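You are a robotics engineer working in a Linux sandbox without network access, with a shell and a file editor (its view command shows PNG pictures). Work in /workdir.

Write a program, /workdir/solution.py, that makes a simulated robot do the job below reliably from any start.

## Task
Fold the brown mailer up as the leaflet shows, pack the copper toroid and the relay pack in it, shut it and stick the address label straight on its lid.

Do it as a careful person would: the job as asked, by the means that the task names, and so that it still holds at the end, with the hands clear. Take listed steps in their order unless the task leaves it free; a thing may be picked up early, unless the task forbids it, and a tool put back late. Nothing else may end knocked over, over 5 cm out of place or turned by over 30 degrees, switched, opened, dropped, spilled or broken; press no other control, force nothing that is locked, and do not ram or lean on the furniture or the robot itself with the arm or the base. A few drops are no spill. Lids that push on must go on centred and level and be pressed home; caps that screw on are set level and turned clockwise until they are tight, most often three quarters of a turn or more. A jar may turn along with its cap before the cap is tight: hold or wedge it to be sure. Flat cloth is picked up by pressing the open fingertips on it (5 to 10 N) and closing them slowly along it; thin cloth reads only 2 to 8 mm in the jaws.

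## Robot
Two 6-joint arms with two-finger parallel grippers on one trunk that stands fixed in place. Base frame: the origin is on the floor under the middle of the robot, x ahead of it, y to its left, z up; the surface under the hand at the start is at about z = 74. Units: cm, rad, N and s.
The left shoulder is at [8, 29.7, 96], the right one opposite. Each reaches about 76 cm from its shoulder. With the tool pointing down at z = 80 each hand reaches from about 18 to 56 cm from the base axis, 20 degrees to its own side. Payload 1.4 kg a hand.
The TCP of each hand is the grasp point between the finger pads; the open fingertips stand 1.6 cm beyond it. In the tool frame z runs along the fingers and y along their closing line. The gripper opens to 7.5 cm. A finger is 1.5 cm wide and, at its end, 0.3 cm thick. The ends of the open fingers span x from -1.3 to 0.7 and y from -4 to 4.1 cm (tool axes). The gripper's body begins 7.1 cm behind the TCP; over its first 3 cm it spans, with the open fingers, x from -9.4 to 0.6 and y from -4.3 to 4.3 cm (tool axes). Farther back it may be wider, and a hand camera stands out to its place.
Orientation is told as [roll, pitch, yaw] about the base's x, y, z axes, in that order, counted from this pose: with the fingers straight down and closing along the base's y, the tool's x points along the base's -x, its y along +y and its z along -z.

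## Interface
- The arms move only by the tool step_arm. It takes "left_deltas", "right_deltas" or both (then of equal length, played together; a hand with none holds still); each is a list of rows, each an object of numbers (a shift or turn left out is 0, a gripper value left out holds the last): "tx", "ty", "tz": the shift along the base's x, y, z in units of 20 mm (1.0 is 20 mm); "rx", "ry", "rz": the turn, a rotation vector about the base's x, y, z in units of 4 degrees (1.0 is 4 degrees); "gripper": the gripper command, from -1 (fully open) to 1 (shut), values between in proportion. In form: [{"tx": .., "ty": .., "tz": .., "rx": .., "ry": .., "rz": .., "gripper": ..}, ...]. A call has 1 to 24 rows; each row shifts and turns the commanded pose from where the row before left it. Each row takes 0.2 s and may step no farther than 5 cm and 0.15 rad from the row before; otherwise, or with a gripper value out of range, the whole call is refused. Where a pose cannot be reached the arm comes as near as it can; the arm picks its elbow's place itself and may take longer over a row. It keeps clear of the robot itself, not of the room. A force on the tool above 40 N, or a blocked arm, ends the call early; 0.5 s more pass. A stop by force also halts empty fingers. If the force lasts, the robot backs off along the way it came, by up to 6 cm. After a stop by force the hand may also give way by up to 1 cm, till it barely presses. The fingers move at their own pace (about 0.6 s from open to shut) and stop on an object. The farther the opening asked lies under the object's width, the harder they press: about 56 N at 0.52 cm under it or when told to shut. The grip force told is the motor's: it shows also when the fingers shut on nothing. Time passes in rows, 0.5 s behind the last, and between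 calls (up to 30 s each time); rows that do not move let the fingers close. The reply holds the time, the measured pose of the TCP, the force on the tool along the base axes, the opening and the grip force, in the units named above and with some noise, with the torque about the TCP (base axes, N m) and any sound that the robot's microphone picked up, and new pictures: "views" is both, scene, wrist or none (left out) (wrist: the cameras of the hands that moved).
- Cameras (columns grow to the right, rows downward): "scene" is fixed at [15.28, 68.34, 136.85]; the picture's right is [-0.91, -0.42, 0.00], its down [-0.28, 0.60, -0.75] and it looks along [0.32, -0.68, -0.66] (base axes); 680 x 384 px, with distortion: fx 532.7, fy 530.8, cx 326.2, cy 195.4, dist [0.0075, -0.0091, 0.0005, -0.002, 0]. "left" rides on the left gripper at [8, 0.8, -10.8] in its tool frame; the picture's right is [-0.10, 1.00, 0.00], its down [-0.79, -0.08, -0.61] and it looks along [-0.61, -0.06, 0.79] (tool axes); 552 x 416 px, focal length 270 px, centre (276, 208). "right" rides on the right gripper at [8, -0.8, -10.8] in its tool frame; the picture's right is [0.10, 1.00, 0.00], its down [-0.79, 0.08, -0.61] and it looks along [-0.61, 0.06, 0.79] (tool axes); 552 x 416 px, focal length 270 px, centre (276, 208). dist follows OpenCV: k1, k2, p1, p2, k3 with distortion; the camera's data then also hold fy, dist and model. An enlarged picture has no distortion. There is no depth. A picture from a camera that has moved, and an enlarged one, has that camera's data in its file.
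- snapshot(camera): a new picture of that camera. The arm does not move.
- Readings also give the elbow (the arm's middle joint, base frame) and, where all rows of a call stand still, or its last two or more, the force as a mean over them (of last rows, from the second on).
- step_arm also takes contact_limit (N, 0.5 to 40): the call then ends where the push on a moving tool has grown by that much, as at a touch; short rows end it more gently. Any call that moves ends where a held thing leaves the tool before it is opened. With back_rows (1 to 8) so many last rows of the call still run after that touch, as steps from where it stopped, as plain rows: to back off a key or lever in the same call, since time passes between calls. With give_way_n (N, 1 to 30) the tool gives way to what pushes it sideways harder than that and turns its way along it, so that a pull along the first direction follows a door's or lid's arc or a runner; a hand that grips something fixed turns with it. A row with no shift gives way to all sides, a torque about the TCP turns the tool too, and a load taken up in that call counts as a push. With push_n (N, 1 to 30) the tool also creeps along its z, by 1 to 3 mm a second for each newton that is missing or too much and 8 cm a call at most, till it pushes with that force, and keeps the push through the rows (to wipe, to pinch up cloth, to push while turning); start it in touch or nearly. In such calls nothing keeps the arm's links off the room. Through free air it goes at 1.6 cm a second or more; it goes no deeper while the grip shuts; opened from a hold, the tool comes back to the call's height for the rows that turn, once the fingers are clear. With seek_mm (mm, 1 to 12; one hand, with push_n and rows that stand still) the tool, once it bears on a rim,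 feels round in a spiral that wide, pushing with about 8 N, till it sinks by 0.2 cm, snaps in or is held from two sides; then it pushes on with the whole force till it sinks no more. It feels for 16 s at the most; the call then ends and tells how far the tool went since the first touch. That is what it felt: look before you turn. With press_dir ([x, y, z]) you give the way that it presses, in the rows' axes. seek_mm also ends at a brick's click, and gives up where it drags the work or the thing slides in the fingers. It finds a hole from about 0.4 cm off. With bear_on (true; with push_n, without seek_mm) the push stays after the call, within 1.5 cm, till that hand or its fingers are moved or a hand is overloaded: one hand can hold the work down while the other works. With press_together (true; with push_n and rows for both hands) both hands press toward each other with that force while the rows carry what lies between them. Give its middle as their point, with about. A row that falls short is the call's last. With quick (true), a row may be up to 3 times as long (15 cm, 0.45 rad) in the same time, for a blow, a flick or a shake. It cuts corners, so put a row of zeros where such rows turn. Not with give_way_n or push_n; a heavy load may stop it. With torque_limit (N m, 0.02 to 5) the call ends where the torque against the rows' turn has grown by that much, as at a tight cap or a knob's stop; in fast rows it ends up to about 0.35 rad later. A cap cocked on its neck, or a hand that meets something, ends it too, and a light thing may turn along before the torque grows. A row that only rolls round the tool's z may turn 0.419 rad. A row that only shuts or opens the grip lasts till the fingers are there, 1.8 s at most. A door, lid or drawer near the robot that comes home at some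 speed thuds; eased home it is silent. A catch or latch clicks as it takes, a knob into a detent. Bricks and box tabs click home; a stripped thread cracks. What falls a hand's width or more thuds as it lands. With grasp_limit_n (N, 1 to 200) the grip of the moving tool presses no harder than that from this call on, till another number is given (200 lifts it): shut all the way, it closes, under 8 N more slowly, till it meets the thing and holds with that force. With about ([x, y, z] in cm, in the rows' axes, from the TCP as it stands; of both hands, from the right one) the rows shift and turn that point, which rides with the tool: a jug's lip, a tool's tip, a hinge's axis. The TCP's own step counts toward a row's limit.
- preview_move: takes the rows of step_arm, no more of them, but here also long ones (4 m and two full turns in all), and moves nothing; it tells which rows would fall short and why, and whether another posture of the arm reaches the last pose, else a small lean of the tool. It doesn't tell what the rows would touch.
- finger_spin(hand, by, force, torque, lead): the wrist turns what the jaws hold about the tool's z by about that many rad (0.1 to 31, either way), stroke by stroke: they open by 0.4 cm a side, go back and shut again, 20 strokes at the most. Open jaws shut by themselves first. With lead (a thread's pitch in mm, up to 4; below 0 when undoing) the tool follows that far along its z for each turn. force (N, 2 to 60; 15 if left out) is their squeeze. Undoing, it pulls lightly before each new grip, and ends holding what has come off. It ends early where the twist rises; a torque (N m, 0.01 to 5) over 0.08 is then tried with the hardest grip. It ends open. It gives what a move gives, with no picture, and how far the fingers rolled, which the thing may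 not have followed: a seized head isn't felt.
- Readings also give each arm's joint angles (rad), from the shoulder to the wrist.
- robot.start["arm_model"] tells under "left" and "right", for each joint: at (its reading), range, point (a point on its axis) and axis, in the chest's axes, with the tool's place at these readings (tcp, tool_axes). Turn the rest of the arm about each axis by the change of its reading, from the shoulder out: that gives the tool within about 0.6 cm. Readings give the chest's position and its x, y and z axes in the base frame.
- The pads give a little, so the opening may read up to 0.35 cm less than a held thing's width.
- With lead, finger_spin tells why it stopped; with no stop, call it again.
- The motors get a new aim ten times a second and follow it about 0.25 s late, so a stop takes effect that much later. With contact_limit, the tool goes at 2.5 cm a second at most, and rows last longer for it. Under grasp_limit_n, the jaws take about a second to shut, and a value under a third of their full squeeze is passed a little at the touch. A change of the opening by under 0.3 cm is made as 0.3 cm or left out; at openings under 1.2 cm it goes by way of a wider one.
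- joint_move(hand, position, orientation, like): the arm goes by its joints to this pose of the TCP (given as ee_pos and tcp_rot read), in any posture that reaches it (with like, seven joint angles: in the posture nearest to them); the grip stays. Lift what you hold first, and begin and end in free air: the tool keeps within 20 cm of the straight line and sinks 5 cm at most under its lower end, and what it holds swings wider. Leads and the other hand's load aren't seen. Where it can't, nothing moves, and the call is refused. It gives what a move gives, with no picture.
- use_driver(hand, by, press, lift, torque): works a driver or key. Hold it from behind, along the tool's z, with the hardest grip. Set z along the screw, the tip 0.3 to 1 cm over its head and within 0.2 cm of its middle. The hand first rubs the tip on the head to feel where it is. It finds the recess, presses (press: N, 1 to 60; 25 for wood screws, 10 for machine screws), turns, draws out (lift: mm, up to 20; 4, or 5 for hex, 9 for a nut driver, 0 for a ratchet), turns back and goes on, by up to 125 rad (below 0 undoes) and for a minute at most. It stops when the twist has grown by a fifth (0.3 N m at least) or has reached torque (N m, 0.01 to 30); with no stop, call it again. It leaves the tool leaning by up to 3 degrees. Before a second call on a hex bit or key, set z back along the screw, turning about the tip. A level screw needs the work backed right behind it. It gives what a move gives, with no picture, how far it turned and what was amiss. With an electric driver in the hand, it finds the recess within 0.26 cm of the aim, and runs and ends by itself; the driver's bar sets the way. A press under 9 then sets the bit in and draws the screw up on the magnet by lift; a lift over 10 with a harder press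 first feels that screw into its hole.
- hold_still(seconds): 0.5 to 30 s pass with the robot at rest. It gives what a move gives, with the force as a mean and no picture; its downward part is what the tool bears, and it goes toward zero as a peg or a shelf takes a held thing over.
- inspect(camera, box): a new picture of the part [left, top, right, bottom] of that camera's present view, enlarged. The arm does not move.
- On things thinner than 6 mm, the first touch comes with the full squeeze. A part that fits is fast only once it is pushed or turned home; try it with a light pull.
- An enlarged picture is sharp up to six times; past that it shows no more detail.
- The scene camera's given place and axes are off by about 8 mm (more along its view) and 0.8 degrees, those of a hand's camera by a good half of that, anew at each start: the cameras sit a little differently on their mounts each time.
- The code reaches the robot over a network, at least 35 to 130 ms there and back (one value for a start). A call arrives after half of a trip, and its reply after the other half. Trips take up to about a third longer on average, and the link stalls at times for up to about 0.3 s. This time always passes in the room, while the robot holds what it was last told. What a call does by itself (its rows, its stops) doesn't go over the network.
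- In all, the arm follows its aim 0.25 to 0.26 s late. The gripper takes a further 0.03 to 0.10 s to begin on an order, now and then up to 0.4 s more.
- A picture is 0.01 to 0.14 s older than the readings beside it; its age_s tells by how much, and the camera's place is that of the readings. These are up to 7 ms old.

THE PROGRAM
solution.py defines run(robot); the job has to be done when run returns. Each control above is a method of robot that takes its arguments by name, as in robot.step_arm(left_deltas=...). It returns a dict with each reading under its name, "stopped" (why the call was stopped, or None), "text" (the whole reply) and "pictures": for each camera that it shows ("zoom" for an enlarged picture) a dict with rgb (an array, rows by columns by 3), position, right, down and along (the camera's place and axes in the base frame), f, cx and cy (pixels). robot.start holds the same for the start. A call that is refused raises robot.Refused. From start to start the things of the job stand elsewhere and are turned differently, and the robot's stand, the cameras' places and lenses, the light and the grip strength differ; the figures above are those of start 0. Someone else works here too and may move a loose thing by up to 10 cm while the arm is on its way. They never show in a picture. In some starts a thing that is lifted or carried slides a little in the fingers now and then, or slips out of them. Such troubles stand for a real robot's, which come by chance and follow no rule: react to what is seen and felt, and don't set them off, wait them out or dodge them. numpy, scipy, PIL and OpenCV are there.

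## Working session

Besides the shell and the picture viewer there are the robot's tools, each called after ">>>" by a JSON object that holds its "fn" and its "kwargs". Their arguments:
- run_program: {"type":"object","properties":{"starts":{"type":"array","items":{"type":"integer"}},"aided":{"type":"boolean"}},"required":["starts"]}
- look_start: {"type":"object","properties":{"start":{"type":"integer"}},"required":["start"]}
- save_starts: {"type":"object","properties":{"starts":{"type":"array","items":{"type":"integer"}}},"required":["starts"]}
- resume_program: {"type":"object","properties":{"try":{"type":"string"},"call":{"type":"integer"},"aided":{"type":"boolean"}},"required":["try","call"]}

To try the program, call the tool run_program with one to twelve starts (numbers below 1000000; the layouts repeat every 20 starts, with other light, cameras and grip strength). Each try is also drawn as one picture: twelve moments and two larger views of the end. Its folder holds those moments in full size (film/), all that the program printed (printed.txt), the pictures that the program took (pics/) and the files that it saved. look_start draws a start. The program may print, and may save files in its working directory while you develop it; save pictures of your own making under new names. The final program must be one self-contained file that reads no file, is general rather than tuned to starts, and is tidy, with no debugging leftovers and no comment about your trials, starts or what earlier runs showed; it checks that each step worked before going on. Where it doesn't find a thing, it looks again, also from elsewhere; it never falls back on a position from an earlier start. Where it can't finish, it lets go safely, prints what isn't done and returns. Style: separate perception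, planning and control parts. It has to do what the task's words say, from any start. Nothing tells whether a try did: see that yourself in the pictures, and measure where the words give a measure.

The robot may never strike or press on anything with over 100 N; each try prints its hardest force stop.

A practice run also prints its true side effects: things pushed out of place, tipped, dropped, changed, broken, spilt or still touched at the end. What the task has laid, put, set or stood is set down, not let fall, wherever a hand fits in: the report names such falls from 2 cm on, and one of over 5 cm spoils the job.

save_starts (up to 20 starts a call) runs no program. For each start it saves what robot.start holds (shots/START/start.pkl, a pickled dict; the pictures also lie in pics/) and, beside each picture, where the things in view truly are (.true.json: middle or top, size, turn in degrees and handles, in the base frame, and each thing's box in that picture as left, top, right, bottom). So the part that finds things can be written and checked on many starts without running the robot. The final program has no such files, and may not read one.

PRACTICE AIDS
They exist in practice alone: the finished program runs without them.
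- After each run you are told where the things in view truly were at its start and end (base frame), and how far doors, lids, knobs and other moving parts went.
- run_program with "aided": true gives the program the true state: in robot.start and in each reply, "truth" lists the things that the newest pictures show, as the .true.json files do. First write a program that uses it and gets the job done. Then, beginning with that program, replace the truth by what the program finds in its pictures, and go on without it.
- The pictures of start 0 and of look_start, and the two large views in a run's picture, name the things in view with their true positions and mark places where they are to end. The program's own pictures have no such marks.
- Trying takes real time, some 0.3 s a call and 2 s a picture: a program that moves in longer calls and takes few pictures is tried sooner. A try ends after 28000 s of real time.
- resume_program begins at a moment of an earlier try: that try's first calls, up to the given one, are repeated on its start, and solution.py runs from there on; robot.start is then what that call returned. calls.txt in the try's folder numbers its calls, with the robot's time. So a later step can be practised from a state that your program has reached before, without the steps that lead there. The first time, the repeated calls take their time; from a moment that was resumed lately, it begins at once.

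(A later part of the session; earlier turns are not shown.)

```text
truly, parts that move: brown mailer right front ear turns from 90 (shut) to 0 (open) degrees: -0 at the start, -2.3 to 156.8 on the way, 89.4 at the end; brown mailer front wall turns from 90 (shut) to 0 (open) degrees: 0 at the start, 0 to 135.6 on the way, 89.2 at the end; brown mailer right outer wall turns from 90 (shut) to 0 (open) degrees: -0 at the start, -0.1 to 90.5 on the way, 89.5 at the end; brown mailer right wall top turns from 90 (shut) to 0 (open) degrees: -0 at the start, -0.3 to 98.6 on the way, 82.7 at the end; brown mailer right back ear turns from 90 (shut) to 0 (open) degrees: 0 at the start, -1.2 to 168.2 on the way, 89.4 at the end; brown mailer right inner wall turns from 90 (shut) to 0 (open) degrees: -0 at the start, -0 to 111.8 on the way, 96.5 at the end; brown mailer back wall turns from 90 (shut) to 0 (open) degrees: -0 at the start, -0.1 to 142.7 on the way, 90 at the end; brown mailer left lid wing turns from 90 (shut) to 0 (open) degrees: 0 at the start, -1 to 150.7 on the way, 90.2 at the end

start 208: the program ran to its end; ended at 1462 s after 643 calls; force stops 0; side effects: none; picture: runs/147_start208/film.png
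truly, at the start (base frame, cm): brown mailer middle [38.1, -0.1, 74.1], turned -115.0 degrees; copper toroid middle [38.3, 25.6, 74.8], turned 46.0 degrees; brown mailer inside top [38.5, -0.3, 74.3], turned -115.0 degrees; relay pack middle [59.7, 42.0, 74.8], turned 77.0 degrees; address label middle [44.9, -31.8, 81.6], turned -81.0 degrees; brown mailer left front ear middle [36.0, 12.4, 74.1], turned to -0.0 degrees (shut 90.0, open 0.0); label feeder middle [50.5, -30.9, 77.7], turned -81.0 degrees; brown mailer front wall middle [31.5, 3.0, 74.1], turned to 0.0 degrees (shut 90.0, open 0.0); brown mailer left outer wall middle [43.0, 10.5, 74.1], turned to -0.0 degrees (shut 90.0, open 0.0); brown mailer left wall top middle [44.3, 13.3, 74.1], turned to -0.0 degrees (shut 90.0, open 0.0); brown mailer left inner wall middle [45.6, 16.1, 74.1], turned to -0.0 degrees (shut 90.0, open 0.0); brown mailer left back ear middle [49.0, 6.3, 74.1], turned to 0.0 degrees (shut 90.0, open 0.0); brown mailer right front ear middle [27.2, -6.5, 74.1], turned to -0.0 degrees (shut 90.0, open 0.0); brown mailer back wall middle [44.8, -3.2, 74.1], turned to -0.0 degrees (shut 90.0, open 0.0); brown mailer right inner wall middle [30.6, -16.3, 74.1], turned to -0.0 degrees (shut 90.0, open 0.0); brown mailer right outer wall middle [33.2, -10.7, 74.1], turned to -0.0 degrees (shut 90.0, open 0.0)
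truly, at the end (base frame, cm): address label middle [44.9, -31.8, 81.5], turned -81.0 degrees; brown mailer right wall top middle [37.1, -14.6, 79.8], turned to 82.0 degrees (shut 90.0, open 0.0); label feeder middle [50.5, -30.9, 77.7], turned -81.0 degrees; brown mailer right outer wall middle [37.1, -14.9, 77.0], turned to 89.5 degrees (shut 90.0, open 0.0); brown mailer right inner wall middle [37.1, -14.2, 77.1], turned to 97.2 degrees (shut 90.0, open 0.0); brown mailer right lid wing middle [37.3, -13.8, 77.5], turned to 88.9 degrees (shut 90.0, open 0.0); brown mailer lid middle [37.7, -6.1, 79.5], turned to 91.5 degrees (shut 90.0, open 0.0); brown mailer front wall middle [33.0, -5.8, 76.9], turned to 89.1 degrees (shut 90.0, open 0.0); brown mailer tuck flap middle [33.3, -5.8, 76.9], turned to 88.0 degrees (shut 90.0, open 0.0); brown mailer back wall middle [42.1, -6.3, 77.0], turned to 91.4 degrees (shut 90.0, open 0.0); brown mailer left wall top middle [38.2, 2.4, 79.8], turned to 83.7 degrees (shut 90.0, open 0.0); brown mailer left outer wall middle [38.2, 2.8, 77.0], turned to 89.5 degrees (shut 90.0, open 0.0); brown mailer left front ear middle [35.5, 2.6, 76.8], turned to 89.4 degrees (shut 90.0, open 0.0); brown mailer left inner wall middle [38.2, 2.1, 77.1], turned to 95.5 degrees (shut 90.0, open 0.0); brown mailer left lid wing middle [38.3, 1.7, 77.5], turned to 88.9 degrees (shut 90.0, open 0.0); leaflet middle [75.0, 14.5, 87.3], turned -97.0 degrees
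truly, parts that move: brown mailer left front ear turns from 90 (shut) to 0 (open) degrees: -0 at the start, -0 to 154.3 on the way, 89.4 at the end; brown mailer front wall turns from 90 (shut) to 0 (open) degrees: 0 at the start, 0 to 126.8 on the way, 89.1 at the end; brown mailer left outer wall turns from 90 (shut) to 0 (open) degrees: -0 at the start, -0.1 to 90.4 on the way, 89.5 at the end; brown mailer left wall top turns from 90 (shut) to 0 (open) degrees: -0 at the start, -0.1 to 98.4 on the way, 83.7 at the end; brown mailer left inner wall turns from 90 (shut) to 0 (open) degrees: -0 at the start, -0.1 to 109.2 on the way, 95.5 at the end; brown mailer left back ear turns from 90 (shut) to 0 (open) degrees: 0 at the start, -14.3 to 157.7 on the way, 89.4 at the end; brown mailer right front ear turns from 90 (shut) to 0 (open) degrees: -0 at the start, -0.3 to 154.9 on the way, 89.4 at the end; brown mailer back wall turns from 90 (shut) to 0 (open) degrees: -0 at the start, -0 to 143.1 on the way, 91.4 at the end

start 192: the program ran to its end; ended at 1410 s after 609 calls; force stops 0; side effects: none; picture: runs/147_start192/film.png
truly, at the start (base frame, cm): brown mailer middle [23.6, -9.1, 74.1], turned -89.0 degrees; copper toroid middle [41.9, 17.2, 74.8], turned -102.0 degrees; brown mailer inside top [24.0, -9.1, 74.3], turned -89.0 degrees; relay pack middle [50.2, 12.8, 74.8], turned 21.0 degrees; address label middle [32.5, -43.5, 81.6], turned -109.0 degrees; brown mailer right back ear middle [31.1, -19.4, 74.1], turned to 0.0 degrees (shut 90.0, open 0.0); brown mailer right lid wing middle [38.4, -18.5, 74.1], turned to 0.0 degrees (shut 90.0, open 0.0); brown mailer right outer wall middle [23.9, -20.8, 74.1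], turned to -0.0 degrees (shut 90.0, open 0.0); brown mailer right wall top middle [24.0, -23.9, 74.1], turned to -0.0 degrees (shut 90.0, open 0.0); brown mailer right inner wall middle [24.1, -27.0, 74.1], turned to -0.0 degrees (shut 90.0, open 0.0); brown mailer back wall middle [31.0, -9.0, 74.1], turned to -0.0 degrees (shut 90.0, open 0.0); brown mailer lid middle [38.2, -8.8, 74.1], turned to -0.0 degrees (shut 90.0, open 0.0); brown mailer right front ear middle [16.7, -19.8, 74.1], turned to -0.0 degrees (shut 90.0, open 0.0); brown mailer tuck flap middle [45.0, -8.6, 74.1], turned to -0.0 degrees (shut 90.0, open 0.0); brown mailer front wall middle [16.3, -9.3, 74.1], turned to 0.0 degrees (shut 90.0, open 0.0); label feeder middle [37.9, -45.4, 77.7], turned -109.0 degrees
truly, at the end (base frame, cm): brown mailer middle [38.5, 1.1, 74.1], turned -81.0 degrees; address label middle [32.5, -43.5, 81.6], turned -109.0 degrees; label feeder middle [37.9, -45.4, 77.7], turned -109.0 degrees; brown mailer left wall top middle [37.2, 9.5, 79.8], turned to 83.6 degrees (shut 90.0, open 0.0); brown mailer left outer wall middle [37.1, 9.9, 77.0], turned to 89.5 degrees (shut 90.0, open 0.0); brown mailer left inner wall middle [37.2, 9.2, 77.1], turned to 95.7 degrees (shut 90.0, open 0.0); brown mailer left lid wing middle [37.5, 8.7, 77.5], turned to 90.1 degrees (shut 90.0, open 0.0); brown mailer left front ear middle [34.6, 9.1, 76.8], turned to 89.4 degrees (shut 90.0, open 0.0); brown mailer right wall top middle [39.8, -7.3, 79.8], turned to 81.5 degrees (shut 90.0, open 0.0); brown mailer right front ear middle [37.2, -7.7, 76.8], turned to 89.4 degrees (shut 90.0, open 0.0); brown mailer right outer wall middle [39.9, -7.6, 77.0], turned to 89.6 degrees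 (shut 90.0, open 0.0); brown mailer right inner wall middle [39.8, -6.9, 77.1], turned to 97.7 degrees (shut 90.0, open 0.0); brown mailer right lid wing middle [39.8, -6.5, 77.5], turned to 88.9 degrees (shut 90.0, open 0.0); brown mailer lid middle [38.5, 1.1, 79.5], turned to 91.4 degrees (shut 90.0, open 0.0); leaflet middle [65.5, -19.7, 87.3], turned -90.0 degrees; brown mailer back wall middle [42.9, 1.8, 77.0], turned to 91.3 degrees (shut 90.0, open 0.0)
truly, parts that move: brown mailer right back ear turns from 90 (shut) to 0 (open) degrees: 0 at the start, -11.5 to 165.1 on the way, 89.4 at the end; brown mailer right lid wing turns from 90 (shut) to 0 (open) degrees: 0 at the start, 0 to 147 on the way, 88.9 at the end; brown mailer right outer wall turns from 90 (shut) to 0 (open) degrees: -0 at the start, -0.1 to 90.5 on the way, 89.6 at the end; brown mailer right wall top turns from 90 (shut) to 0 (open) degrees: -0 at the start, -0.3 to 91.9 on the way, 81.5 at the end; brown mailer right inner wall turns from 90 (shut) to 0 (open) degrees: -0 at the start, -0 to 108.3 on the way, 97.7 at the end; brown mailer back wall turns from 90 (shut) to 0 (open) degrees: -0 at the start, -0 to 141.7 on the way, 91.3 at the end; brown mailer lid turns from 90 (shut) to 0 (open) degrees: -0 at the start, -4.3 to 91.5 on the way, 91.4 at the end; brown mailer right front ear turns from 90 (shut) to 0 (open) degrees: -0 at the start, -0 to 151 on the way, 89.4 at the end

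start 193: the program ran to its end; ended at 1443 s after 685 calls; force stops 0; side effects: none; picture: runs/147_start193/film.png
truly, at the start (base frame, cm): brown mailer middle [27.1, -6.3, 74.1], turned -87.0 degrees; copper toroid middle [36.2, 21.5, 74.8], turned -39.0 degrees; brown mailer inside top [27.5, -6.3, 74.3], turned -87.0 degrees; relay pack middle [49.9, 8.3, 74.8], turned 79.0 degrees; address label middle [43.1, -32.5, 81.6], turned -77.0 degrees; brown mailer right back ear middle [34.8, -16.5, 74.1], turned to 0.0 degrees (shut 90.0, open 0.0); brown mailer left back ear middle [33.8, 4.4, 74.1], turned to 0.0 degrees (shut 90.0, open 0.0); brown mailer left wall top middle [26.4, 8.4, 74.1], turned to -0.0 degrees (shut 90.0, open 0.0); brown mailer left inner wall middle [26.3, 11.5, 74.1], turned to -0.0 degrees (shut 90.0, open 0.0); brown mailer right lid wing middle [42.0, -15.4, 74.1], turned to 0.0 degrees (shut 90.0, open 0.0); brown mailer left outer wall middle [26.6, 5.3, 74.1], turned to -0.0 degrees (shut 90.0, open 0.0); brown mailer right outer wall middle [27.6, -18.0, 74.1], turned to -0.0 degrees (shut 90.0, open 0.0); brown mailer right wall top middle [27.8, -21.1, 74.1], turned to -0.0 degrees (shut 90.0, open 0.0); brown mailer left lid wing middle [41.2, 4.0, 74.1], turned to 0.0 degrees (shut 90.0, open 0.0); brown mailer back wall middle [34.5, -6.0, 74.1], turned to -0.0 degrees (shut 90.0, open 0.0); brown mailer right inner wall middle [27.9, -24.2, 74.1], turned to -0.0 degrees (shut 90.0, open 0.0)
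truly, at the end (base frame, cm): brown mailer middle [35.4, 3.6, 74.1], turned -87.0 degrees; address label middle [36.1, 2.7, 79.7], turned -88.0 degrees; label feeder middle [48.6, -31.2, 77.7], turned -77.0 degrees; brown mailer left wall top middle [35.0, 12.1, 79.8], turned to 84.9 degrees (shut 90.0, open 0.0); brown mailer left outer wall middle [35.0, 12.5, 77.0], turned to 89.5 degrees (shut 90.0, open 0.0); brown mailer left inner wall middle [35.0, 11.8, 77.1], turned to 94.3 degrees (shut 90.0, open 0.0); brown mailer left lid wing middle [35.2, 11.3, 77.5], turned to 90.7 degrees (shut 90.0, open 0.0); brown mailer left front ear middle [32.4, 12.0, 76.8], turned to 89.4 degrees (shut 90.0, open 0.0); brown mailer right wall top middle [35.9, -4.9, 79.8], turned to 80.8 degrees (shut 90.0, open 0.0); brown mailer lid middle [35.5, 3.6, 79.5], turned to 91.5 degrees (shut 90.0, open 0.0); brown mailer right outer wall middle [35.9, -5.2, 77.0], turned to 89.6 degrees (shut 90.0, open 0.0); brown mailer right inner wall middle [35.9, -4.5, 77.1], turned to 98.4 degrees (shut 90.0, open 0.0); brown mailer right lid wing middle [36.0, -4.1, 77.5], turned to 88.9 degrees (shut 90.0, open 0.0); brown mailer back wall middle [39.9, 3.9, 77.0], turned to 91.4 degrees (shut 90.0, open 0.0); brown mailer front wall middle [30.9, 3.4, 76.9], turned to 89.1 degrees (shut 90.0, open 0.0)
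truly, parts that move: brown mailer right back ear turns from 90 (shut) to 0 (open) degrees: 0 at the start, -1.2 to 161.8 on the way, 89.4 at the end; brown mailer left back ear turns from 90 (shut) to 0 (open) degrees: 0 at the start, -12.1 to 158.8 on the way, 89.4 at the end; brown mailer left wall top turns from 90 (shut) to 0 (open) degrees: -0 at the start, -0.1 to 98.6 on the way, 84.9 at the end; brown mailer left inner wall turns from 90 (shut) to 0 (open) degrees: -0 at the start, -0 to 111.3 on the way, 94.3 at the end; brown mailer right lid wing turns from 90 (shut) to 0 (open) degrees: 0 at the start, -0.3 to 147.5 on the way, 88.9 at the end; brown mailer left outer wall turns from 90 (shut) to 0 (open) degrees: -0 at the start, -0.1 to 90.4 on the way, 89.5 at the end; brown mailer right outer wall turns from 90 (shut) to 0 (open) degrees: -0 at the start, -0 to 90.5 on the way, 89.6 at the end; brown mailer right wall top turns from 90 (shut) to 0 (open) degrees: -0 at the start, -0.2 to 93.1 on the way, 80.8 at the end

start 194: the program ran to its end; ended at 1386 s after 618 calls; force stops 0; side effects: none; picture: runs/147_start194/film.png
truly, at the start (base frame, cm): brown mailer middle [38.2, 2.4, 74.1], turned -85.0 degrees; copper toroid middle [48.5, 26.3, 74.8], turned 20.0 degrees; brown mailer inside top [38.6, 2.4, 74.3], turned -85.0 degrees; relay pack middle [32.5, 27.2, 74.8], turned -124.0 degrees; address label middle [57.9, -29.0, 81.6], turned -109.0 degrees; brown mailer left front ear middle [30.2, 12.2, 74.1], turned to -0.0 degrees (shut 90.0, open 0.0); brown mailer right front ear middle [32.0, -8.6, 74.1], turned to -0.0 degrees (shut 90.0, open 0.0); brown mailer left wall top middle [36.9, 17.1,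 74.1], turned to -0.0 degrees (shut 90.0, open 0.0); brown mailer left inner wall middle [36.7, 20.2, 74.1], turned to -0.0 degrees (shut 90.0, open 0.0); brown mailer left outer wall middle [37.2, 14.0, 74.1], turned to -0.0 degrees (shut 90.0, open 0.0); brown mailer front wall middle [31.0, 1.7, 74.1], turned to 0.0 degrees (shut 90.0, open 0.0); brown mailer right outer wall middle [39.3, -9.2, 74.1], turned to -0.0 degrees (shut 90.0, open 0.0); brown mailer right wall top middle [39.6, -12.3, 74.1], turned to -0.0 degrees (shut 90.0, open 0.0); brown mailer left back ear middle [44.5, 13.4, 74.1], turned to 0.0 degrees (shut 90.0, open 0.0); brown mailer right inner wall middle [39.8, -15.4, 74.1], turned to -0.0 degrees (shut 90.0, open 0.0); brown mailer right back ear middle [46.3, -7.4, 74.1], turned to 0.0 degrees (shut 90.0, open 0.0)
truly, at the end (base frame, cm): address label middle [38.9, 0.4, 79.7], turned -90.0 degrees; brown mailer left wall top middle [38.4, 10.2, 79.8], turned to 83.7 degrees (shut 90.0, open 0.0); brown mailer left outer wall middle [38.4, 10.5, 77.0], turned to 89.5 degrees (shut 90.0, open 0.0); brown mailer left inner wall middle [38.4, 9.8, 77.1], turned to 95.5 degrees (shut 90.0, open 0.0); brown mailer left lid wing middle [38.5, 9.3, 77.5], turned to 89.5 degrees (shut 90.0, open 0.0); brown mailer right wall top middle [38.4, -6.9, 79.8], turned to 81.1 degrees (shut 90.0, open 0.0); brown mailer right outer wall middle [38.4, -7.2, 77.0], turned to 89.6 degrees (shut 90.0, open 0.0); brown mailer right front ear middle [35.7, -6.9, 76.8], turned to 89.4 degrees (shut 90.0, open 0.0); brown mailer right inner wall middle [38.4, -6.5, 77.1], turned to 98.1 degrees (shut 90.0, open 0.0); brown mailer right lid wing middle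 [38.5, -6.1, 77.5], turned to 88.9 degrees (shut 90.0, open 0.0); label feeder middle [63.3, -30.9, 77.7], turned -109.0 degrees; brown mailer lid middle [38.4, 1.6, 79.5], turned to 91.5 degrees (shut 90.0, open 0.0); brown mailer front wall middle [33.8, 1.6, 76.9], turned to 89.1 degrees (shut 90.0, open 0.0); brown mailer tuck flap middle [34.1, 1.6, 76.9], turned to 88.1 degrees (shut 90.0, open 0.0); brown mailer back wall middle [42.9, 1.6, 77.0], turned to 91.4 degrees (shut 90.0, open 0.0)
truly, parts that move: brown mailer left front ear turns from 90 (shut) to 0 (open) degrees: -0 at the start, -2.4 to 154 on the way, 89.3 at the end; brown mailer right front ear turns from 90 (shut) to 0 (open) degrees: -0 at the start, -2.4 to 155.7 on the way, 89.4 at the end; brown mailer left wall top turns from 90 (shut) to 0 (open) degrees: -0 at the start, -0 to 98.9 on the way, 83.7 at the end; brown mailer left inner wall turns from 90 (shut) to 0 (open) degrees: -0 at the start, -0 to 110 on the way, 95.5 at the end; brown mailer left outer wall turns from 90 (shut) to 0 (open) degrees: -0 at the start, -0.1 to 90.5 on the way, 89.5 at the end; brown mailer front wall turns from 90 (shut) to 0 (open) degrees: 0 at the start, 0 to 135.6 on the way, 89.1 at the end; brown mailer right outer wall turns from 90 (shut) to 0 (open) degrees: -0 at the start, -0.1 to 90.5 on the way, 89.6 at the end; brown mailer right wall top turns from 90 (shut) to 0 (open) degrees: -0 at the start, -0 to 93.2 on the way, 81.1 at the end

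start 195: the program ran to its end; ended at 1520 s after 688 calls; force stops 0; side effects: none; picture: runs/147_start195/film.png
truly, at the start (base frame, cm): brown mailer middle [34.5, -11.0, 74.1], turned -91.0 degrees; copper toroid middle [55.3, 6.2, 74.8], turned -60.0 degrees; brown mailer inside top [34.9, -11.0, 74.3], turned -91.0 degrees; relay pack middle [46.5, 23.6, 74.8], turned 26.0 degrees; address label middle [54.0, -36.1, 81.6], turned -58.0 degrees; brown mailer right outer wall middle [34.3, -22.6, 74.1], turned to -0.0 degrees (shut 90.0, open 0.0); brown mailer right wall top middle [34.2, -25.8, 74.1], turned to -0.0 degrees (shut 90.0, open 0.0); brown mailer right front ear middle [27.1, -21.3, 74.1], turned to -0.0 degrees (shut 90.0, open 0.0); brown mailer right inner wall middle [34.2, -28.8, 74.1], turned to -0.0 degrees (shut 90.0, open 0.0); brown mailer right back ear middle [41.5, -21.5, 74.1], turned to 0.0 degrees (shut 90.0, open 0.0); brown mailer front wall middle [27.1, -10.9, 74.1], turned to 0.0 degrees (shut 90.0, open 0.0); brown mailer left front ear middle [27.4, -0.4, 74.1], turned to -0.0 degrees (shut 90.0, open 0.0); brown mailer left inner wall middle [34.7, 6.9, 74.1], turned to -0.0 degrees (shut 90.0, open 0.0); brown mailer left wall top middle [34.7, 3.8, 74.1], turned to -0.0 degrees (shut 90.0, open 0.0); brown mailer left outer wall middle [34.6, 0.7, 74.1], turned to -0.0 degrees (shut 90.0, open 0.0); brown mailer back wall middle [41.8, -11.1, 74.1], turned to -0.0 degrees (shut 90.0, open 0.0)
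truly, at the end (base frame, cm): address label middle [38.7, -2.1, 79.8], turned -84.0 degrees; brown mailer left wall top middle [37.2, 7.5, 79.8], turned to 81.9 degrees (shut 90.0, open 0.0); brown mailer right wall top middle [38.9, -9.4, 79.8], turned to 80.7 degrees (shut 90.0, open 0.0); brown mailer left outer wall middle [37.2, 7.9, 77.0], turned to 89.5 degrees (shut 90.0, open 0.0); brown mailer right front ear middle [36.3, -9.7, 76.8], turned to 89.4 degrees (shut 90.0, open 0.0); brown mailer right outer wall middle [39.0, -9.7, 77.0], turned to 89.6 degrees (shut 90.0, open 0.0); brown mailer left inner wall middle [37.3, 7.2, 77.1], turned to 97.3 degrees (shut 90.0, open 0.0); brown mailer left lid wing middle [37.5, 6.8, 77.5], turned to 89.5 degrees (shut 90.0, open 0.0); brown mailer right inner wall middle [38.9, -9.0, 77.1], turned to 98.4 degrees (shut 90.0, open 0.0); brown mailer right lid wing middle [39.0, -8.6, 77.5], turned to 88.9 degrees (shut 90.0, open 0.0); label feeder middle [58.8, -33.1, 77.7], turned -59.0 degrees; brown mailer lid middle [38.1, -0.9, 79.5], turned to 91.5 degrees (shut 90.0, open 0.0); brown mailer front wall middle [33.5, -1.4, 76.9], turned to 89.1 degrees (shut 90.0, open 0.0); brown mailer tuck flap middle [33.8, -1.4, 76.9], turned to 88.0 degrees (shut 90.0, open 0.0); brown mailer back wall middle [42.5, -0.5, 77.0], turned to 91.4 degrees (shut 90.0, open 0.0)
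truly, parts that move: brown mailer right outer wall turns from 90 (shut) to 0 (open) degrees: -0 at the start, -0.1 to 90.5 on the way, 89.6 at the end; brown mailer right wall top turns from 90 (shut) to 0 (open) degrees: -0 at the start, -0 to 91.7 on the way, 80.7 at the end; brown mailer right front ear turns from 90 (shut) to 0 (open) degrees: -0 at the start, -3.3 to 155.7 on the way, 89.4 at the end; brown mailer right inner wall turns from 90 (shut) to 0 (open) degrees: -0 at the start, -0 to 108.8 on the way, 98.4 at the end; brown mailer right back ear turns from 90 (shut) to 0 (open) degrees: 0 at the start, -11.8 to 162.9 on the way, 89.4 at the end; brown mailer front wall turns from 90 (shut) to 0 (open) degrees: 0 at the start, 0 to 136.2 on the way, 89.1 at the end; brown mailer left front ear turns from 90 (shut) to 0 (open) degrees: -0 at the start, -3.3 to 157.2 on the way, 89.4 at the end; brown mailer left inner wall turns from 90 (shut) to 0 (open) degrees: -0 at the start, -0 to 109.7 on the way, 97.3 at the end

start 197: the program ran to its end; ended at 1440 s after 640 calls; force stops 0; side effects: none; picture: runs/147_start197/film.png
truly, at the start (base frame, cm): brown mailer middle [32.1, 3.1, 74.1], turned -99.0 degrees; copper toroid middle [60.8, 12.6, 74.8], turned -39.0 degrees; brown mailer inside top [32.5, 3.0, 74.3], turned -99.0 degrees; relay pack middle [38.3, 34.7, 74.8], turned -48.0 degrees; address label middle [38.1, -37.2, 81.6], turned -107.0 degrees; brown mailer left wall top middle [34.3, 17.7, 74.1], turned to -0.0 degrees (shut 90.0, open 0.0); brown mailer left outer wall middle [33.8, 14.6, 74.1], turned to -0.0 degrees (shut 90.0, open 0.0); brown mailer left inner wall middle [34.8, 20.7, 74.1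], turned to -0.0 degrees (shut 90.0, open 0.0); brown mailer left back ear middle [40.8, 12.3, 74.1], turned to 0.0 degrees (shut 90.0, open 0.0); brown mailer left front ear middle [26.6, 14.5, 74.1], turned to -0.0 degrees (shut 90.0, open 0.0); brown mailer left lid wing middle [47.9, 10.5, 74.1], turned to 0.0 degrees (shut 90.0, open 0.0); brown mailer back wall middle [39.4, 1.9, 74.1], turned to -0.0 degrees (shut 90.0, open 0.0); brown mailer right front ear middle [23.4, -6.2, 74.1], turned to -0.0 degrees (shut 90.0, open 0.0); brown mailer right outer wall middle [30.3, -8.5, 74.1], turned to -0.0 degrees (shut 90.0, open 0.0); brown mailer right wall top middle [29.9, -11.6, 74.1], turned to -0.0 degrees (shut 90.0, open 0.0); brown mailer front wall middle [24.9, 4.1, 74.1], turned to -0.0 degrees (shut 90.0, open 0.0)
truly, at the end (base frame, cm): address label middle [38.3, -6.7, 79.7], turned -86.0 degrees; label feeder middle [43.5, -38.9, 77.7], turned -107.0 degrees; brown mailer right wall top middle [38.3, -13.9, 79.8], turned to 82.8 degrees (shut 90.0, open 0.0); brown mailer right outer wall middle [38.3, -14.3, 77.0], turned to 89.5 degrees (shut 90.0, open 0.0); brown mailer right inner wall middle [38.3, -13.6, 77.1], turned to 96.4 degrees (shut 90.0, open 0.0); brown mailer right lid wing middle [38.4, -13.1, 77.5], turned to 88.9 degrees (shut 90.0, open 0.0); brown mailer lid middle [37.7, -5.4, 79.5], turned to 91.5 degrees (shut 90.0, open 0.0); brown mailer front wall middle [33.1, -5.8, 76.9], turned to 89.1 degrees (shut 90.0, open 0.0); brown mailer tuck flap middle [33.4, -5.8, 76.9], turned to 88.0 degrees (shut 90.0, open 0.0); brown mailer left wall top middle [37.0, 3.1, 79.8], turned to 83.9 degrees (shut 90.0, open 0.0);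 brown mailer back wall middle [42.1, -5.1, 77.0], turned to 91.3 degrees (shut 90.0, open 0.0); brown mailer left outer wall middle [36.9, 3.4, 77.0], turned to 89.5 degrees (shut 90.0, open 0.0); brown mailer left inner wall middle [37.0, 2.7, 77.1], turned to 95.3 degrees (shut 90.0, open 0.0); brown mailer left front ear middle [34.3, 2.8, 76.8], turned to 89.4 degrees (shut 90.0, open 0.0); brown mailer left lid wing middle [37.2, 2.2, 77.5], turned to 90.7 degrees (shut 90.0, open 0.0)
truly, parts that move: brown mailer left wall top turns from 90 (shut) to 0 (open) degrees: -0 at the start, -0.2 to 99.3 on the way, 83.9 at the end; brown mailer left outer wall turns from 90 (shut) to 0 (open) degrees: -0 at the start, -0.1 to 90.5 on the way, 89.5 at the end; brown mailer left inner wall turns from 90 (shut) to 0 (open) degrees: -0 at the start, -0 to 109.9 on the way, 95.3 at the end; brown mailer left back ear turns from 90 (shut) to 0 (open) degrees: 0 at the start, -17.4 to 158 on the way, 89.4 at the end; brown mailer left front ear turns from 90 (shut) to 0 (open) degrees: -0 at the start, -2.4 to 154.3 on the way, 89.4 at the end; brown mailer left lid wing turns from 90 (shut) to 0 (open) degrees: 0 at the start, -1 to 151.7 on the way, 90.7 at the end; brown mailer back wall turns from 90 (shut) to 0 (open) degrees: -0 at the start, -0 to 144 on the way, 91.3 at the end; brown mailer right front ear turns from 90 (shut) to 0 (open) degrees: -0 at the start, -2.4 to 155.1 on the way, 89.4 at the end

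start 156: the program ran to its end; ended at 1392 s after 575 calls; force stops 0; side effects: none; picture: runs/147_start156/film.png
truly, at the start (base frame, cm): brown mailer middle [23.1, -3.7, 74.1], turned -99.0 degrees; copper toroid middle [50.1, 20.0, 74.8], turned -89.0 degrees; brown mailer inside top [23.5, -3.7, 74.3], turned -99.0 degrees; relay pack middle [45.8, 32.9, 74.8], turned 64.0 degrees; brown mailer right back ear middle [28.7, -15.1, 74.1], turned to 0.0 degrees (shut 90.0, open 0.0); brown mailer left inner wall middle [25.8, 14.0, 74.1], turned to -0.0 degrees (shut 90.0, open 0.0); brown mailer left wall top middle [25.4, 10.9, 74.1], turned to -0.0 degrees (shut 90.0, open 0.0); brown mailer right lid wing middle [36.0, -15.5, 74.1], turned to 0.0 degrees (shut 90.0, open 0.0); brown mailer back wall middle [30.4, -4.8, 74.1], turned to -0.0 degrees (shut 90.0, open 0.0); brown mailer left outer wall middle [24.9, 7.8, 74.1], turned to -0.0 degrees (shut 90.0, open 0.0); brown mailer left back ear middle [31.8, 5.6, 74.1], turned to 0.0 degrees (shut 90.0, open 0.0); brown mailer lid middle [37.5, -5.9, 74.1], turned to -0.0 degrees (shut 90.0, open 0.0); brown mailer right outer wall middle [21.4, -15.2, 74.1], turned to -0.0 degrees (shut 90.0, open 0.0); brown mailer right wall top middle [20.9, -18.3, 74.1], turned to -0.0 degrees (shut 90.0, open 0.0); brown mailer left lid wing middle [39.0, 3.7, 74.1], turned to 0.0 degrees (shut 90.0, open 0.0); brown mailer right inner wall middle [20.4, -21.3, 74.1], turned to -0.0 degrees (shut 90.0, open 0.0)
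truly, at the end (base frame, cm): brown mailer middle [39.7, 1.1, 74.1], turned -82.0 degrees; copper toroid middle [41.9, -2.5, 75.1], turned 132.0 degrees; brown mailer inside top [40.1, 1.2, 74.3], turned -82.0 degrees; relay pack middle [39.9, 4.3, 75.1], turned -83.0 degrees; address label middle [26.5, -45.5, 81.6], turned -68.0 degrees; label feeder middle [31.8, -43.4, 77.7], turned -68.0 degrees; brown mailer left wall top middle [38.5, 9.6, 79.8], turned to 84.0 degrees (shut 90.0, open 0.0); brown mailer left lid wing middle [38.3, 8.7, 80.7], turned to 90.2 degrees (shut 90.0, open 0.0); brown mailer left outer wall middle [38.4, 9.9, 77.0], turned to 89.5 degrees (shut 90.0, open 0.0); brown mailer left inner wall middle [38.5, 9.2, 77.1], turned to 95.2 degrees (shut 90.0, open 0.0); brown mailer right wall top middle [40.8, -7.3, 79.8], turned to 83.1 degrees (shut 90.0, open 0.0); brown mailer right lid wing middle [40.5, -6.6, 80.7], turned to 88.7 degrees (shut 90.0, open 0.0); brown mailer right outer wall middle [40.9, -7.6, 77.0], turned to 89.5 degrees (shut 90.0, open 0.0); brown mailer tuck flap middle [34.8, 0.5, 84.0], turned to 59.1 degrees (shut 90.0, open 0.0); brown mailer lid middle [40.6, 1.3, 82.4], turned to 52.2 degrees (shut 90.0, open 0.0); brown mailer back wall middle [44.1, 1.8, 77.0], turned to 91.2 degrees (shut 90.0, open 0.0)
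truly, parts that move: brown mailer right back ear turns from 90 (shut) to 0 (open) degrees: 0 at the start, -14.3 to 160.1 on the way, 89.4 at the end; brown mailer left inner wall turns from 90 (shut) to 0 (open) degrees: -0 at the start, -0 to 111 on the way, 95.2 at the end; brown mailer left wall top turns from 90 (shut) to 0 (open) degrees: -0 at the start, -0.1 to 99 on the way, 84 at the end; brown mailer right lid wing turns from 90 (shut) to 0 (open) degrees: 0 at the start, 0 to 148.2 on the way, 88.7 at the end; brown mailer back wall turns from 90 (shut) to 0 (open) degrees: -0 at the start, -0 to 143.1 on the way, 91.2 at the end; brown mailer left outer wall turns from 90 (shut) to 0 (open) degrees: -0 at the start, -0.1 to 90.4 on the way, 89.5 at the end; brown mailer left back ear turns from 90 (shut) to 0 (open) degrees: 0 at the start, -1.5 to 157.7 on the way, 89.4 at the end; brown mailer lid turns from 90 (shut) to 0 (open) degrees: -0 at the start, -4.7 to 85.8 on the way, 52.2 at the end

start 159: the program ran to its end; ended at 1454 s after 646 calls; force stops 0; side effects: none; picture: runs/147_start159/film.png
truly, at the start (base frame, cm): brown mailer middle [30.3, -0.6, 74.1], turned -69.0 degrees; copper toroid middle [32.9, 25.7, 74.8], turned -103.0 degrees; brown mailer inside top [30.7, -0.5, 74.3], turned -69.0 degrees; relay pack middle [41.0, 26.3, 74.8], turned -147.0 degrees; address label middle [34.3, -40.2, 81.6], turned -53.0 degrees; brown mailer right outer wall middle [34.5, -11.5, 74.1], turned to -0.0 degrees (shut 90.0, open 0.0); brown mailer right front ear middle [27.3, -12.9, 74.1], turned to -0.0 degrees (shut 90.0, open 0.0); brown mailer right wall top middle [35.6, -14.5, 74.1], turned to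 -0.0 degrees (shut 90.0, open 0.0); brown mailer left wall top middle [25.1, 13.2, 74.1], turned to -0.0 degrees (shut 90.0, open 0.0); brown mailer left inner wall middle [24.0, 16.1, 74.1], turned to -0.0 degrees (shut 90.0, open 0.0); brown mailer left back ear middle [33.4, 11.7, 74.1], turned to 0.0 degrees (shut 90.0, open 0.0); brown mailer left outer wall middle [26.2, 10.3, 74.1], turned to -0.0 degrees (shut 90.0, open 0.0); brown mailer right inner wall middle [36.6, -17.3, 74.1], turned to -0.0 degrees (shut 90.0, open 0.0); brown mailer right back ear middle [40.8, -7.9, 74.1], turned to 0.0 degrees (shut 90.0, open 0.0); brown mailer left lid wing middle [40.5, 13.6, 74.1], turned to 0.0 degrees (shut 90.0, open 0.0); brown mailer front wall middle [23.5, -3.2, 74.1], turned to 0.0 degrees (shut 90.0, open 0.0)
truly, at the end (base frame, cm): brown mailer middle [39.8, 0.0, 74.1], turned -94.0 degrees; address label middle [34.3, -40.2, 81.6], turned -53.0 degrees; label feeder middle [38.8, -36.7, 77.7], turned -53.0 degrees; brown mailer left wall top middle [40.4, 8.5, 79.8], turned to 82.7 degrees (shut 90.0, open 0.0); brown mailer right wall top middle [39.2, -8.5, 79.8], turned to 81.3 degrees (shut 90.0, open 0.0); brown mailer left outer wall middle [40.5, 8.9, 77.0], turned to 89.5 degrees (shut 90.0, open 0.0); brown mailer left front ear middle [37.8, 8.7, 76.8], turned to 89.4 degrees (shut 90.0, open 0.0); brown mailer right outer wall middle [39.2, -8.8, 77.0], turned to 89.6 degrees (shut 90.0, open 0.0); brown mailer left inner wall middle [40.4, 8.2, 77.1], turned to 96.5 degrees (shut 90.0, open 0.0); brown mailer left lid wing middle [40.5, 7.7, 77.5], turned to 90.5 degrees (shut 90.0, open 0.0); brown mailer right inner wall middle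 [39.2, -8.1, 77.1], turned to 97.9 degrees (shut 90.0, open 0.0); brown mailer right lid wing middle [39.4, -7.7, 77.5], turned to 89.1 degrees (shut 90.0, open 0.0); brown mailer lid middle [39.8, 0.0, 79.5], turned to 91.5 degrees (shut 90.0, open 0.0); brown mailer front wall middle [35.2, 0.4, 76.9], turned to 89.1 degrees (shut 90.0, open 0.0); brown mailer tuck flap middle [35.5, 0.4, 76.9], turned to 88.1 degrees (shut 90.0, open 0.0); brown mailer back wall middle [44.3, -0.3, 77.0], turned to 91.4 degrees (shut 90.0, open 0.0)
truly, parts that move: brown mailer right outer wall turns from 90 (shut) to 0 (open) degrees: -0 at the start, -0.1 to 90.5 on the way, 89.6 at the end; brown mailer right front ear turns from 90 (shut) to 0 (open) degrees: -0 at the start, -0 to 154.1 on the way, 89.4 at the end; brown mailer right wall top turns from 90 (shut) to 0 (open) degrees: -0 at the start, -0.2 to 92.1 on the way, 81.3 at the end; brown mailer left wall top turns from 90 (shut) to 0 (open) degrees: -0 at the start, -0 to 98.5 on the way, 82.7 at the end; brown mailer left inner wall turns from 90 (shut) to 0 (open) degrees: -0 at the start, -0 to 112.1 on the way, 96.5 at the end; brown mailer left back ear turns from 90 (shut) to 0 (open) degrees: 0 at the start, -1.5 to 158.4 on the way, 89.4 at the end; brown mailer left outer wall turns from 90 (shut) to 0 (open) degrees: -0 at the start, -0.1 to 90.4 on the way, 89.5 at the end; brown mailer right inner wall turns from 90 (shut) to 0 (open) degrees: -0 at the start, -0 to 110.1 on the way, 97.9 at the end

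start 161: the program ran to its end; ended at 1510 s after 642 calls; force stops 0; side effects: none; picture: runs/147_start161/film.png
truly, at the start (base frame, cm): brown mailer middle [36.0, -9.8, 74.1], turned 124.0 degrees; copper toroid middle [37.2, 8.5, 74.8], turned -155.0 degrees; brown mailer inside top [35.7, -10.0, 74.3], turned 124.0 degrees; relay pack middle [46.8, 29.0, 74.8], turned 97.0 degrees; address label middle [36.9, -48.6, 81.6], turned -89.0 degrees; brown mailer back wall middle [30.0, -13.9, 74.1], turned to -0.0 degrees (shut 90.0, open 0.0); brown mailer right inner wall middle [26.0, 4.9, 74.1], turned to 0.0 degrees (shut 90.0, open 0.0); brown mailer lid middle [24.0, -18.0, 74.1], turned to -0.0 degrees (shut 90.0, open 0.0); brown mailer right wall top middle [27.7, 2.4, 74.1], turned to -0.0 degrees (shut 90.0, open 0.0); brown mailer left back ear middle [36.0, -22.5, 74.1], turned to 0.0 degrees (shut 90.0, open 0.0); brown mailer left lid wing middle [29.5, -26.0, 74.1], turned to 0.0 degrees (shut 90.0, open 0.0); brown mailer right outer wall middle [29.5, -0.2, 74.1], turned to -0.0 degrees (shut 90.0, open 0.0); brown mailer right back ear middle [24.2, -5.2, 74.1], turned to 0.0 degrees (shut 90.0, open 0.0); brown mailer right lid wing middle [18.6, -10.0, 74.1], turned to 0.0 degrees (shut 90.0, open 0.0); brown mailer right front ear middle [36.1, 2.9, 74.1], turned to -0.0 degrees (shut 90.0, open 0.0); brown mailer tuck flap middle [18.4, -21.8, 74.1], turned to -0.0 degrees (shut 90.0, open 0.0)
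truly, at the end (base frame, cm): brown mailer middle [40.5, -14.3, 74.1], turned -75.0 degrees; address label middle [41.2, -15.3, 79.8], turned -75.0 degrees; brown mailer right wall top middle [42.7, -22.6, 79.8], turned to 79.8 degrees (shut 90.0, open 0.0); brown mailer right front ear middle [40.2, -23.3, 76.8], turned to 89.4 degrees (shut 90.0, open 0.0); brown mailer right lid wing middle [42.7, -21.8, 77.5], turned to 88.9 degrees (shut 90.0, open 0.0); brown mailer right outer wall middle [42.8, -22.9, 77.0], turned to 89.6 degrees (shut 90.0, open 0.0); brown mailer right inner wall middle [42.6, -22.2, 77.2], turned to 99.3 degrees (shut 90.0, open 0.0); brown mailer lid middle [40.6, -14.3, 79.5], turned to 91.5 degrees (shut 90.0, open 0.0); brown mailer front wall middle [36.1, -15.5, 76.9], turned to 89.1 degrees (shut 90.0, open 0.0); brown mailer tuck flap middle [36.4, -15.4, 76.9], turned to 88.0 degrees (shut 90.0, open 0.0); label feeder middle [42.6, -48.4, 77.7], turned -88.0 degrees; brown mailer back wall middle [44.9, -13.2, 77.0], turned to 91.4 degrees (shut 90.0, open 0.0); brown mailer left wall top middle [38.4, -6.1, 79.8], turned to 82.6 degrees (shut 90.0, open 0.0); brown mailer left lid wing middle [38.7, -6.9, 77.5], turned to 90.4 degrees (shut 90.0, open 0.0); brown mailer left front ear middle [35.8, -6.8, 76.8], turned to 89.4 degrees (shut 90.0, open 0.0); brown mailer left inner wall middle [38.5, -6.5, 77.1], turned to 96.6 degrees (shut 90.0, open 0.0)
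truly, parts that move: brown mailer back wall turns from 90 (shut) to 0 (open) degrees: -0 at the start, -0.1 to 143.9 on the way, 91.4 at the end; brown mailer right inner wall turns from 90 (shut) to 0 (open) degrees: 0 at the start, -0.1 to 109.4 on the way, 99.3 at the end; brown mailer lid turns from 90 (shut) to 0 (open) degrees: -0 at the start, -3.8 to 91.5 on the way, 91.5 at the end; brown mailer right wall top turns from 90 (shut) to 0 (open) degrees: -0 at the start, -0.1 to 94.3 on the way, 79.8 at the end; brown mailer left back ear turns from 90 (shut) to 0 (open) degrees: 0 at the start, -16.9 to 164.2 on the way, 89.4 at the end; brown mailer left lid wing turns from 90 (shut) to 0 (open) degrees: 0 at the start, -0.5 to 151.4 on the way, 90.4 at the end; brown mailer right outer wall turns from 90 (shut) to 0 (open) degrees: -0 at the start, -0 to 90.4 on the way, 89.6 at the end; brown mailer right back ear turns from 90 (shut) to 0 (open) degrees: 0 at the start, -5.5 to 149.4 on the way, 89.4 at the end
```

```bash
cd /workdir; python3 su.py 147 | cut -c1-420; for s in 200 203 204 208 192 193 194 195 197 156 159 161; do echo "== $s $(grep -m1 cwd runs/147_start$s/out.txt | cut -c1-90) | $(grep TASK runs/147_start$s/out.txt | tail -1)"; grep -E "^ +(led|pressed)\[|^lid:" runs/147_start$s/out.txt | cut -c1-150; done; ls -l --time-style=full-iso runs/147_start*/film.png runs/147_start200/out.txt runs/147_start200/cp000.pkl runs/147_start200/k0[01]*survey.pkl 2>/dev/null | awk '{print $7,$9}'
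```

```text
== 156 t1386 real2064 cpu176 <<cwd /workdir/runs/147_start156 slack 1.0>> | calibr@16 | cleari@44 | cleari@63 | cleari@83 | front@87 mv 14 | front@116 23 | front@133 75 | back@146 mv | back@198 | rbe@219 mv 90 | lbe@254 88 | lfe@278 88 | rfe@296 87 | back@313 | rroll@332 | rroll@362 | relay@391 | conten@415 | copper@421 | conten@443 | rg@449 88 | lg@471 90 | tuck@494 60 | lid@517 52 | lid@574 <<The mailer is folded, 
== 159 t1449 real2117 cpu183 <<cwd /workdir/runs/147_start159 slack 1.0>> | calibr@19 | cleari@47 | cleari@67 | cleari@85 | front@89 mv <<the fingers did not catch the edge>> | front@123 14 | front@137 22 | front@155 60 | front@168 78 | back@181 mv | back@234 mv | rbe@273 90 | lbe@298 88 | lfe@319 87 | rfe@340 87 | back@361 | rroll@380 | rroll@411 | relay@442 mv | conten@477 | copper@483 | conten@512 | rg@518 mv 89 |
== 161 t1505 real2623 cpu594 <<cwd /workdir/runs/147_start161 slack 1.0>> | calibr@20 | cleari@46 | cleari@66 | front@70 mv mv 13 | front@120 23 | front@139 78 | back@152 mv | back@208 | rbe@230 83 | lbe@253 92 | lfe@275 87 | rfe@293 88 | back@311 | rroll@330 | rroll@360 | relay@391 | conten@413 | copper@419 | conten@443 | rg@449 88 | lg@474 90 | tuck@499 60 | lid@524 91 | label@568 mv mv mv | smooth@641 <<The mailer
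== 192 t1405 real2138 cpu218 <<cwd /workdir/runs/147_start192 slack 1.0>> | calibr@18 | cleari@44 | cleari@67 | cleari@90 | front@94 mv mv 13 | front@141 23 | front@160 61 | front@173 76 | back@185 mv | back@236 mv | rbe@270 92 | lbe@293 88 | lfe@317 88 | rfe@336 86 | back@353 | rroll@371 | rroll@399 | relay@430 | conten@448 | copper@454 | conten@478 | rg@484 87 | lg@509 90 | tuck@535 60 | lid@558 91 | label@608 <<Th
== 193 t1438 real2054 cpu140 <<cwd /workdir/runs/147_start193 slack 2.4>> | calibr@22 | cleari@48 | cleari@71 | cleari@90 | front@94 mv 13 | front@128 22 | front@148 79 | back@161 | back@207 mv | rbe@243 90 | lbe@269 88 | lfe@295 88 | rfe@313 87 | back@330 | rroll@352 | rroll@382 | relay@413 | conten@435 | copper@441 <<the fingers missed the copper toroid>> | conten@458 | copper@464 | conten@502 | rg@508 mv 88 | lg@5
== 194 t1382 real2015 cpu137 <<cwd /workdir/runs/147_start194 slack 2.4>> | calibr@16 | cleari@42 | cleari@63 | cleari@83 | front@87 13 | front@106 23 | front@122 79 | back@135 | back@175 | rbe@195 89 | lbe@219 89 | lfe@242 87 | rfe@260 88 | back@278 mv | rroll@312 | rroll@343 | relay@373 | conten@396 | copper@402 | conten@429 | rg@435 87 | lg@460 89 | tuck@485 58 | lid@509 91 | label@557 | smooth@594 | None@617 <<Th
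== 195 t1515 real2221 cpu210 <<cwd /workdir/runs/147_start195 slack 1.0>> | calibr@16 | cleari@42 | cleari@60 | cleari@85 | front@89 4 | front@106 15 | front@122 80 | back@135 | back@177 | rbe@198 91 | lbe@221 79 | lbe@245 87 | lfe@267 89 | rfe@285 88 | back@304 | rroll@324 | rroll@355 | relay@386 | conten@413 | copper@419 mv <<the copper toroid slipped from the fingers>> | conten@455 | copper@461 | conten@493 | rg@4
== 197 t1436 real2085 cpu194 <<cwd /workdir/runs/147_start197 slack 1.0>> | calibr@18 | cleari@46 | cleari@71 | front@75 mv 13 | front@107 23 | front@124 79 | back@137 | back@180 | rbe@204 90 | lbe@228 88 | lfe@252 87 | rfe@272 88 | back@292 | rroll@312 | rroll@342 mv | relay@387 | conten@411 | copper@417 | conten@442 | rg@448 88 | lg@474 90 | tuck@499 60 | lid@525 91 | label@563 mv | smooth@616 | None@639 <<The mail
== 200 t1457 real2180 cpu197 <<cwd /workdir/runs/147_start200 slack 1.0>> | calibr@19 | cleari@45 <<the fingers missed the relay pack>> | cleari@64 | cleari@94 | cleari@113 | front@117 mv 12 | front@146 22 | front@162 79 | back@175 mv | back@225 mv | rbe@262 mv 91 | lbe@302 86 | lfe@327 88 | rfe@345 88 | back@365 mv | rroll@396 | rroll@427 mv | relay@471 mv | conten@510 | copper@516 | conten@542 | rg@548 mv 88 | lg@5
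== 203 t1494 real2132 cpu148 <<cwd /workdir/runs/147_start203 slack 1.0>> | calibr@16 | cleari@42 <<the fingers missed the copper toroid>> | cleari@61 | cleari@96 | front@100 mv | front@128 | front@143 <[150] stopped in row 13 (left hand): the force on the tool passed its limit> <<a hand was stopped>> | front@158 | front@177 13 | front@192 24 | front@209 79 | back@222 | back@267 mv | rbe@304 91 | lbe@325 87 | lfe@346
== 204 t1397 real2194 cpu222 <<cwd /workdir/runs/147_start204 slack 1.0>> | calibr@21 | cleari@49 | front@53 mv 12 | front@80 21 | front@99 79 | back@112 mv mv <<a move fell short>> | back@151 <<a move fell short>> | back@165 mv | back@223 mv | back@250 | rbe@270 mv 95 | lbe@308 97 | lfe@334 <[343] stopped in row 3 (right hand): the force on the tool passed its limit> <<a hand was stopped>> 13 | lfe@353 88 | rfe@372 
== 208 t1457 real2134 cpu177 <<cwd /workdir/runs/147_start208 slack 1.0>> | calibr@23 | cleari@51 | cleari@74 | front@78 | front@92 3 | front@108 12 | front@123 22 | front@142 74 | back@155 mv | back@213 mv | rbe@249 mv 95 | lbe@289 mv 88 | lfe@329 87 | rfe@347 88 | back@367 | rroll@387 | rroll@420 | relay@450 | conten@478 | copper@484 | conten@508 | rg@514 88 | lg@538 mv 84 | tuck@577 59 | lid@600 91 | label@642 <<T
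== 200 cwd /workdir/runs/147_start200 slack 1.0 | TASK lid call 636 t 1457 real 2180 cpu 197
== 203 cwd /workdir/runs/147_start203 slack 1.0 | TASK smoothing call 688 t 1494 real 2132 cpu 148
     led[645] l tip [-0.5 -2.5  7.3] w 3.59 f [0.7, 3.1, 12.9]  tuck=134 lid=60 front=90 lg=89 rg=88 back=91
     pressed[647] l tip [-0.7 -3.4  5.6] w 6.48 f [0.2, -1.1, 11.8]  lid=91 front=89 tuck=88 rg=88 lg=89 back=91
== 204 cwd /workdir/runs/147_start204 slack 1.0 | TASK lid call 606 t 1397 real 2194 cpu 222
== 208 cwd /workdir/runs/147_start208 slack 1.0 | TASK label call 642 t 1457 real 2134 cpu 177
     led[631] r tip [ 0.5 -2.3  6.8] w 3.63 f [2.2, -0.2, 7.0]  front=90 tuck=111 lid=73 lg=88 rg=88 back=91
     pressed[633] r tip [ 0.8 -3.3  5.7] w 6.38 f [1.7, 0.2, 12.3]  front=89 tuck=88 lid=91 lg=88 rg=88 back=91
== 192 cwd /workdir/runs/147_start192 slack 1.0 | TASK label call 608 t 1405 real 2138 cpu 218
     led[596] l tip [-0.6 -2.3  7. ] w 3.60 f [-0.9, 2.4, 8.5]  tuck=126 lid=68 front=89 rg=88 lg=90 back=91
     pressed[598] l tip [-0.7 -3.9  5.7] w 6.41 f [2.6, -0.3, 14.9]  lid=91 front=89 tuck=88 rg=88 lg=90 back=91
== 193 cwd /workdir/runs/147_start193 slack 2.4 | TASK smoothing call 684 t 1438 real 2054 cpu 140
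     led[634] l tip [-0.6 -2.9  6.5] w 3.50 f [3.0, 1.7, 6.2]  front=90 tuck=114 lid=76 rg=88 lg=90 back=91
     pressed[636] l tip [-0.9 -3.9  5.7] w 6.39 f [1.1, 0.6, 14.4]  front=89 tuck=88 lid=91 rg=88 lg=90 back=91
== 194 cwd /workdir/runs/147_start194 slack 2.4 | TASK None call 617 t 1382 real 2015 cpu 137
     led[546] l tip [-0.5 -3.2  6.4] w 3.74 f [1.0, -0.6, 7.0]  front=90 lid=76 tuck=115 lg=89 rg=88 back=91
     pressed[548] l tip [-0.6 -4.2  5.6] w 6.43 f [1.4, 0.5, 15.4]  front=89 tuck=88 lid=91 rg=88 lg=89
== 195 cwd /workdir/runs/147_start195 slack 1.0 | TASK smoothing call 687 t 1515 real 2221 cpu 210
     led[602] l tip [-0.5 -2.3  7. ] w 3.49 f [2.2, 1.5, 7.2]  tuck=116 lid=72 front=90 rg=88 lg=89 back=91
     pressed[604] l tip [-0.8 -3.7  5.6] w 6.45 f [-0.6, 1.4, 12.5]  lid=91 front=89 tuck=88 rg=88 lg=89
== 197 cwd /workdir/runs/147_start197 slack 1.0 | TASK None call 639 t 1436 real 2085 cpu 194
     led[552] l tip [-0.5 -2.2  6.9] w 3.49 f [0.6, -1.0, 8.1]  tuck=117 lid=73 front=90 rg=88 lg=90 back=91
     pressed[554] l tip [-0.6 -3.6  5.6] w 6.43 f [1.9, 0.9, 12.7]  front=89 tuck=88 lid=91 rg=88 lg=90
== 156 cwd /workdir/runs/147_start156 slack 1.0 | TASK lid call 574 t 1386 real 2064 cpu 176
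     led[563] l tip [-0.4 -2.2  6.9] w 3.60 f [4.2, 1.9, 6.8]  tuck=72 front=90 lid=76 lg=90 rg=88
     pressed[565] l tip [-0.5 -3.   6.2] w 6.39 f [-0.1, 2.0, 15.4]  tuck=49 front=90 lid=85 lg=90 rg=88 back=91
== 159 cwd /workdir/runs/147_start159 slack 1.0 | TASK label call 645 t 1449 real 2117 cpu 183
     led[634] r tip [ 0.5 -2.3  7. ] w 3.53 f [0.3, 0.4, 7.8]  tuck=120 lid=71 front=89 lg=90 rg=89 back=91
     pressed[636] r tip [ 0.7 -3.7  5.7] w 6.37 f [3.2, 1.5, 13.3]  lid=91 tuck=88 front=89 lg=90 rg=89 back=91
== 161 cwd /workdir/runs/147_start161 slack 1.0 | TASK smoothing call 641 t 1505 real 2623 cpu 594
     led[557] l tip [-0.5 -2.3  7. ] w 3.51 f [2.0, 1.8, 6.7]  tuck=121 front=90 lid=71 rg=88 lg=90 back=91
     pressed[559] l tip [-0.7 -3.5  5.7] w 6.44 f [3.3, -0.8, 14.5]  front=89 tuck=88 lid=91 rg=88 lg=90 back=91
00:00:00.000000000 runs/147_start156/film.png
00:00:00.000000000 runs/147_start159/film.png
00:00:00.000000000 runs/147_start161/film.png
00:00:00.000000000 runs/147_start192/film.png
00:00:00.000000000 runs/147_start193/film.png
00:00:00.000000000 runs/147_start194/film.png
00:00:00.000000000 runs/147_start195/film.png
00:00:00.000000000 runs/147_start197/film.png
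00:00:00.000000000 runs/147_start200/film.png
10:02:38.846328827 runs/147_start200/k019_survey.pkl
10:38:32.086492287 runs/147_start200/out.txt
00:00:00.000000000 runs/147_start203/film.png
00:00:00.000000000 runs/147_start204/film.png
00:00:00.000000000 runs/147_start208/film.png
```

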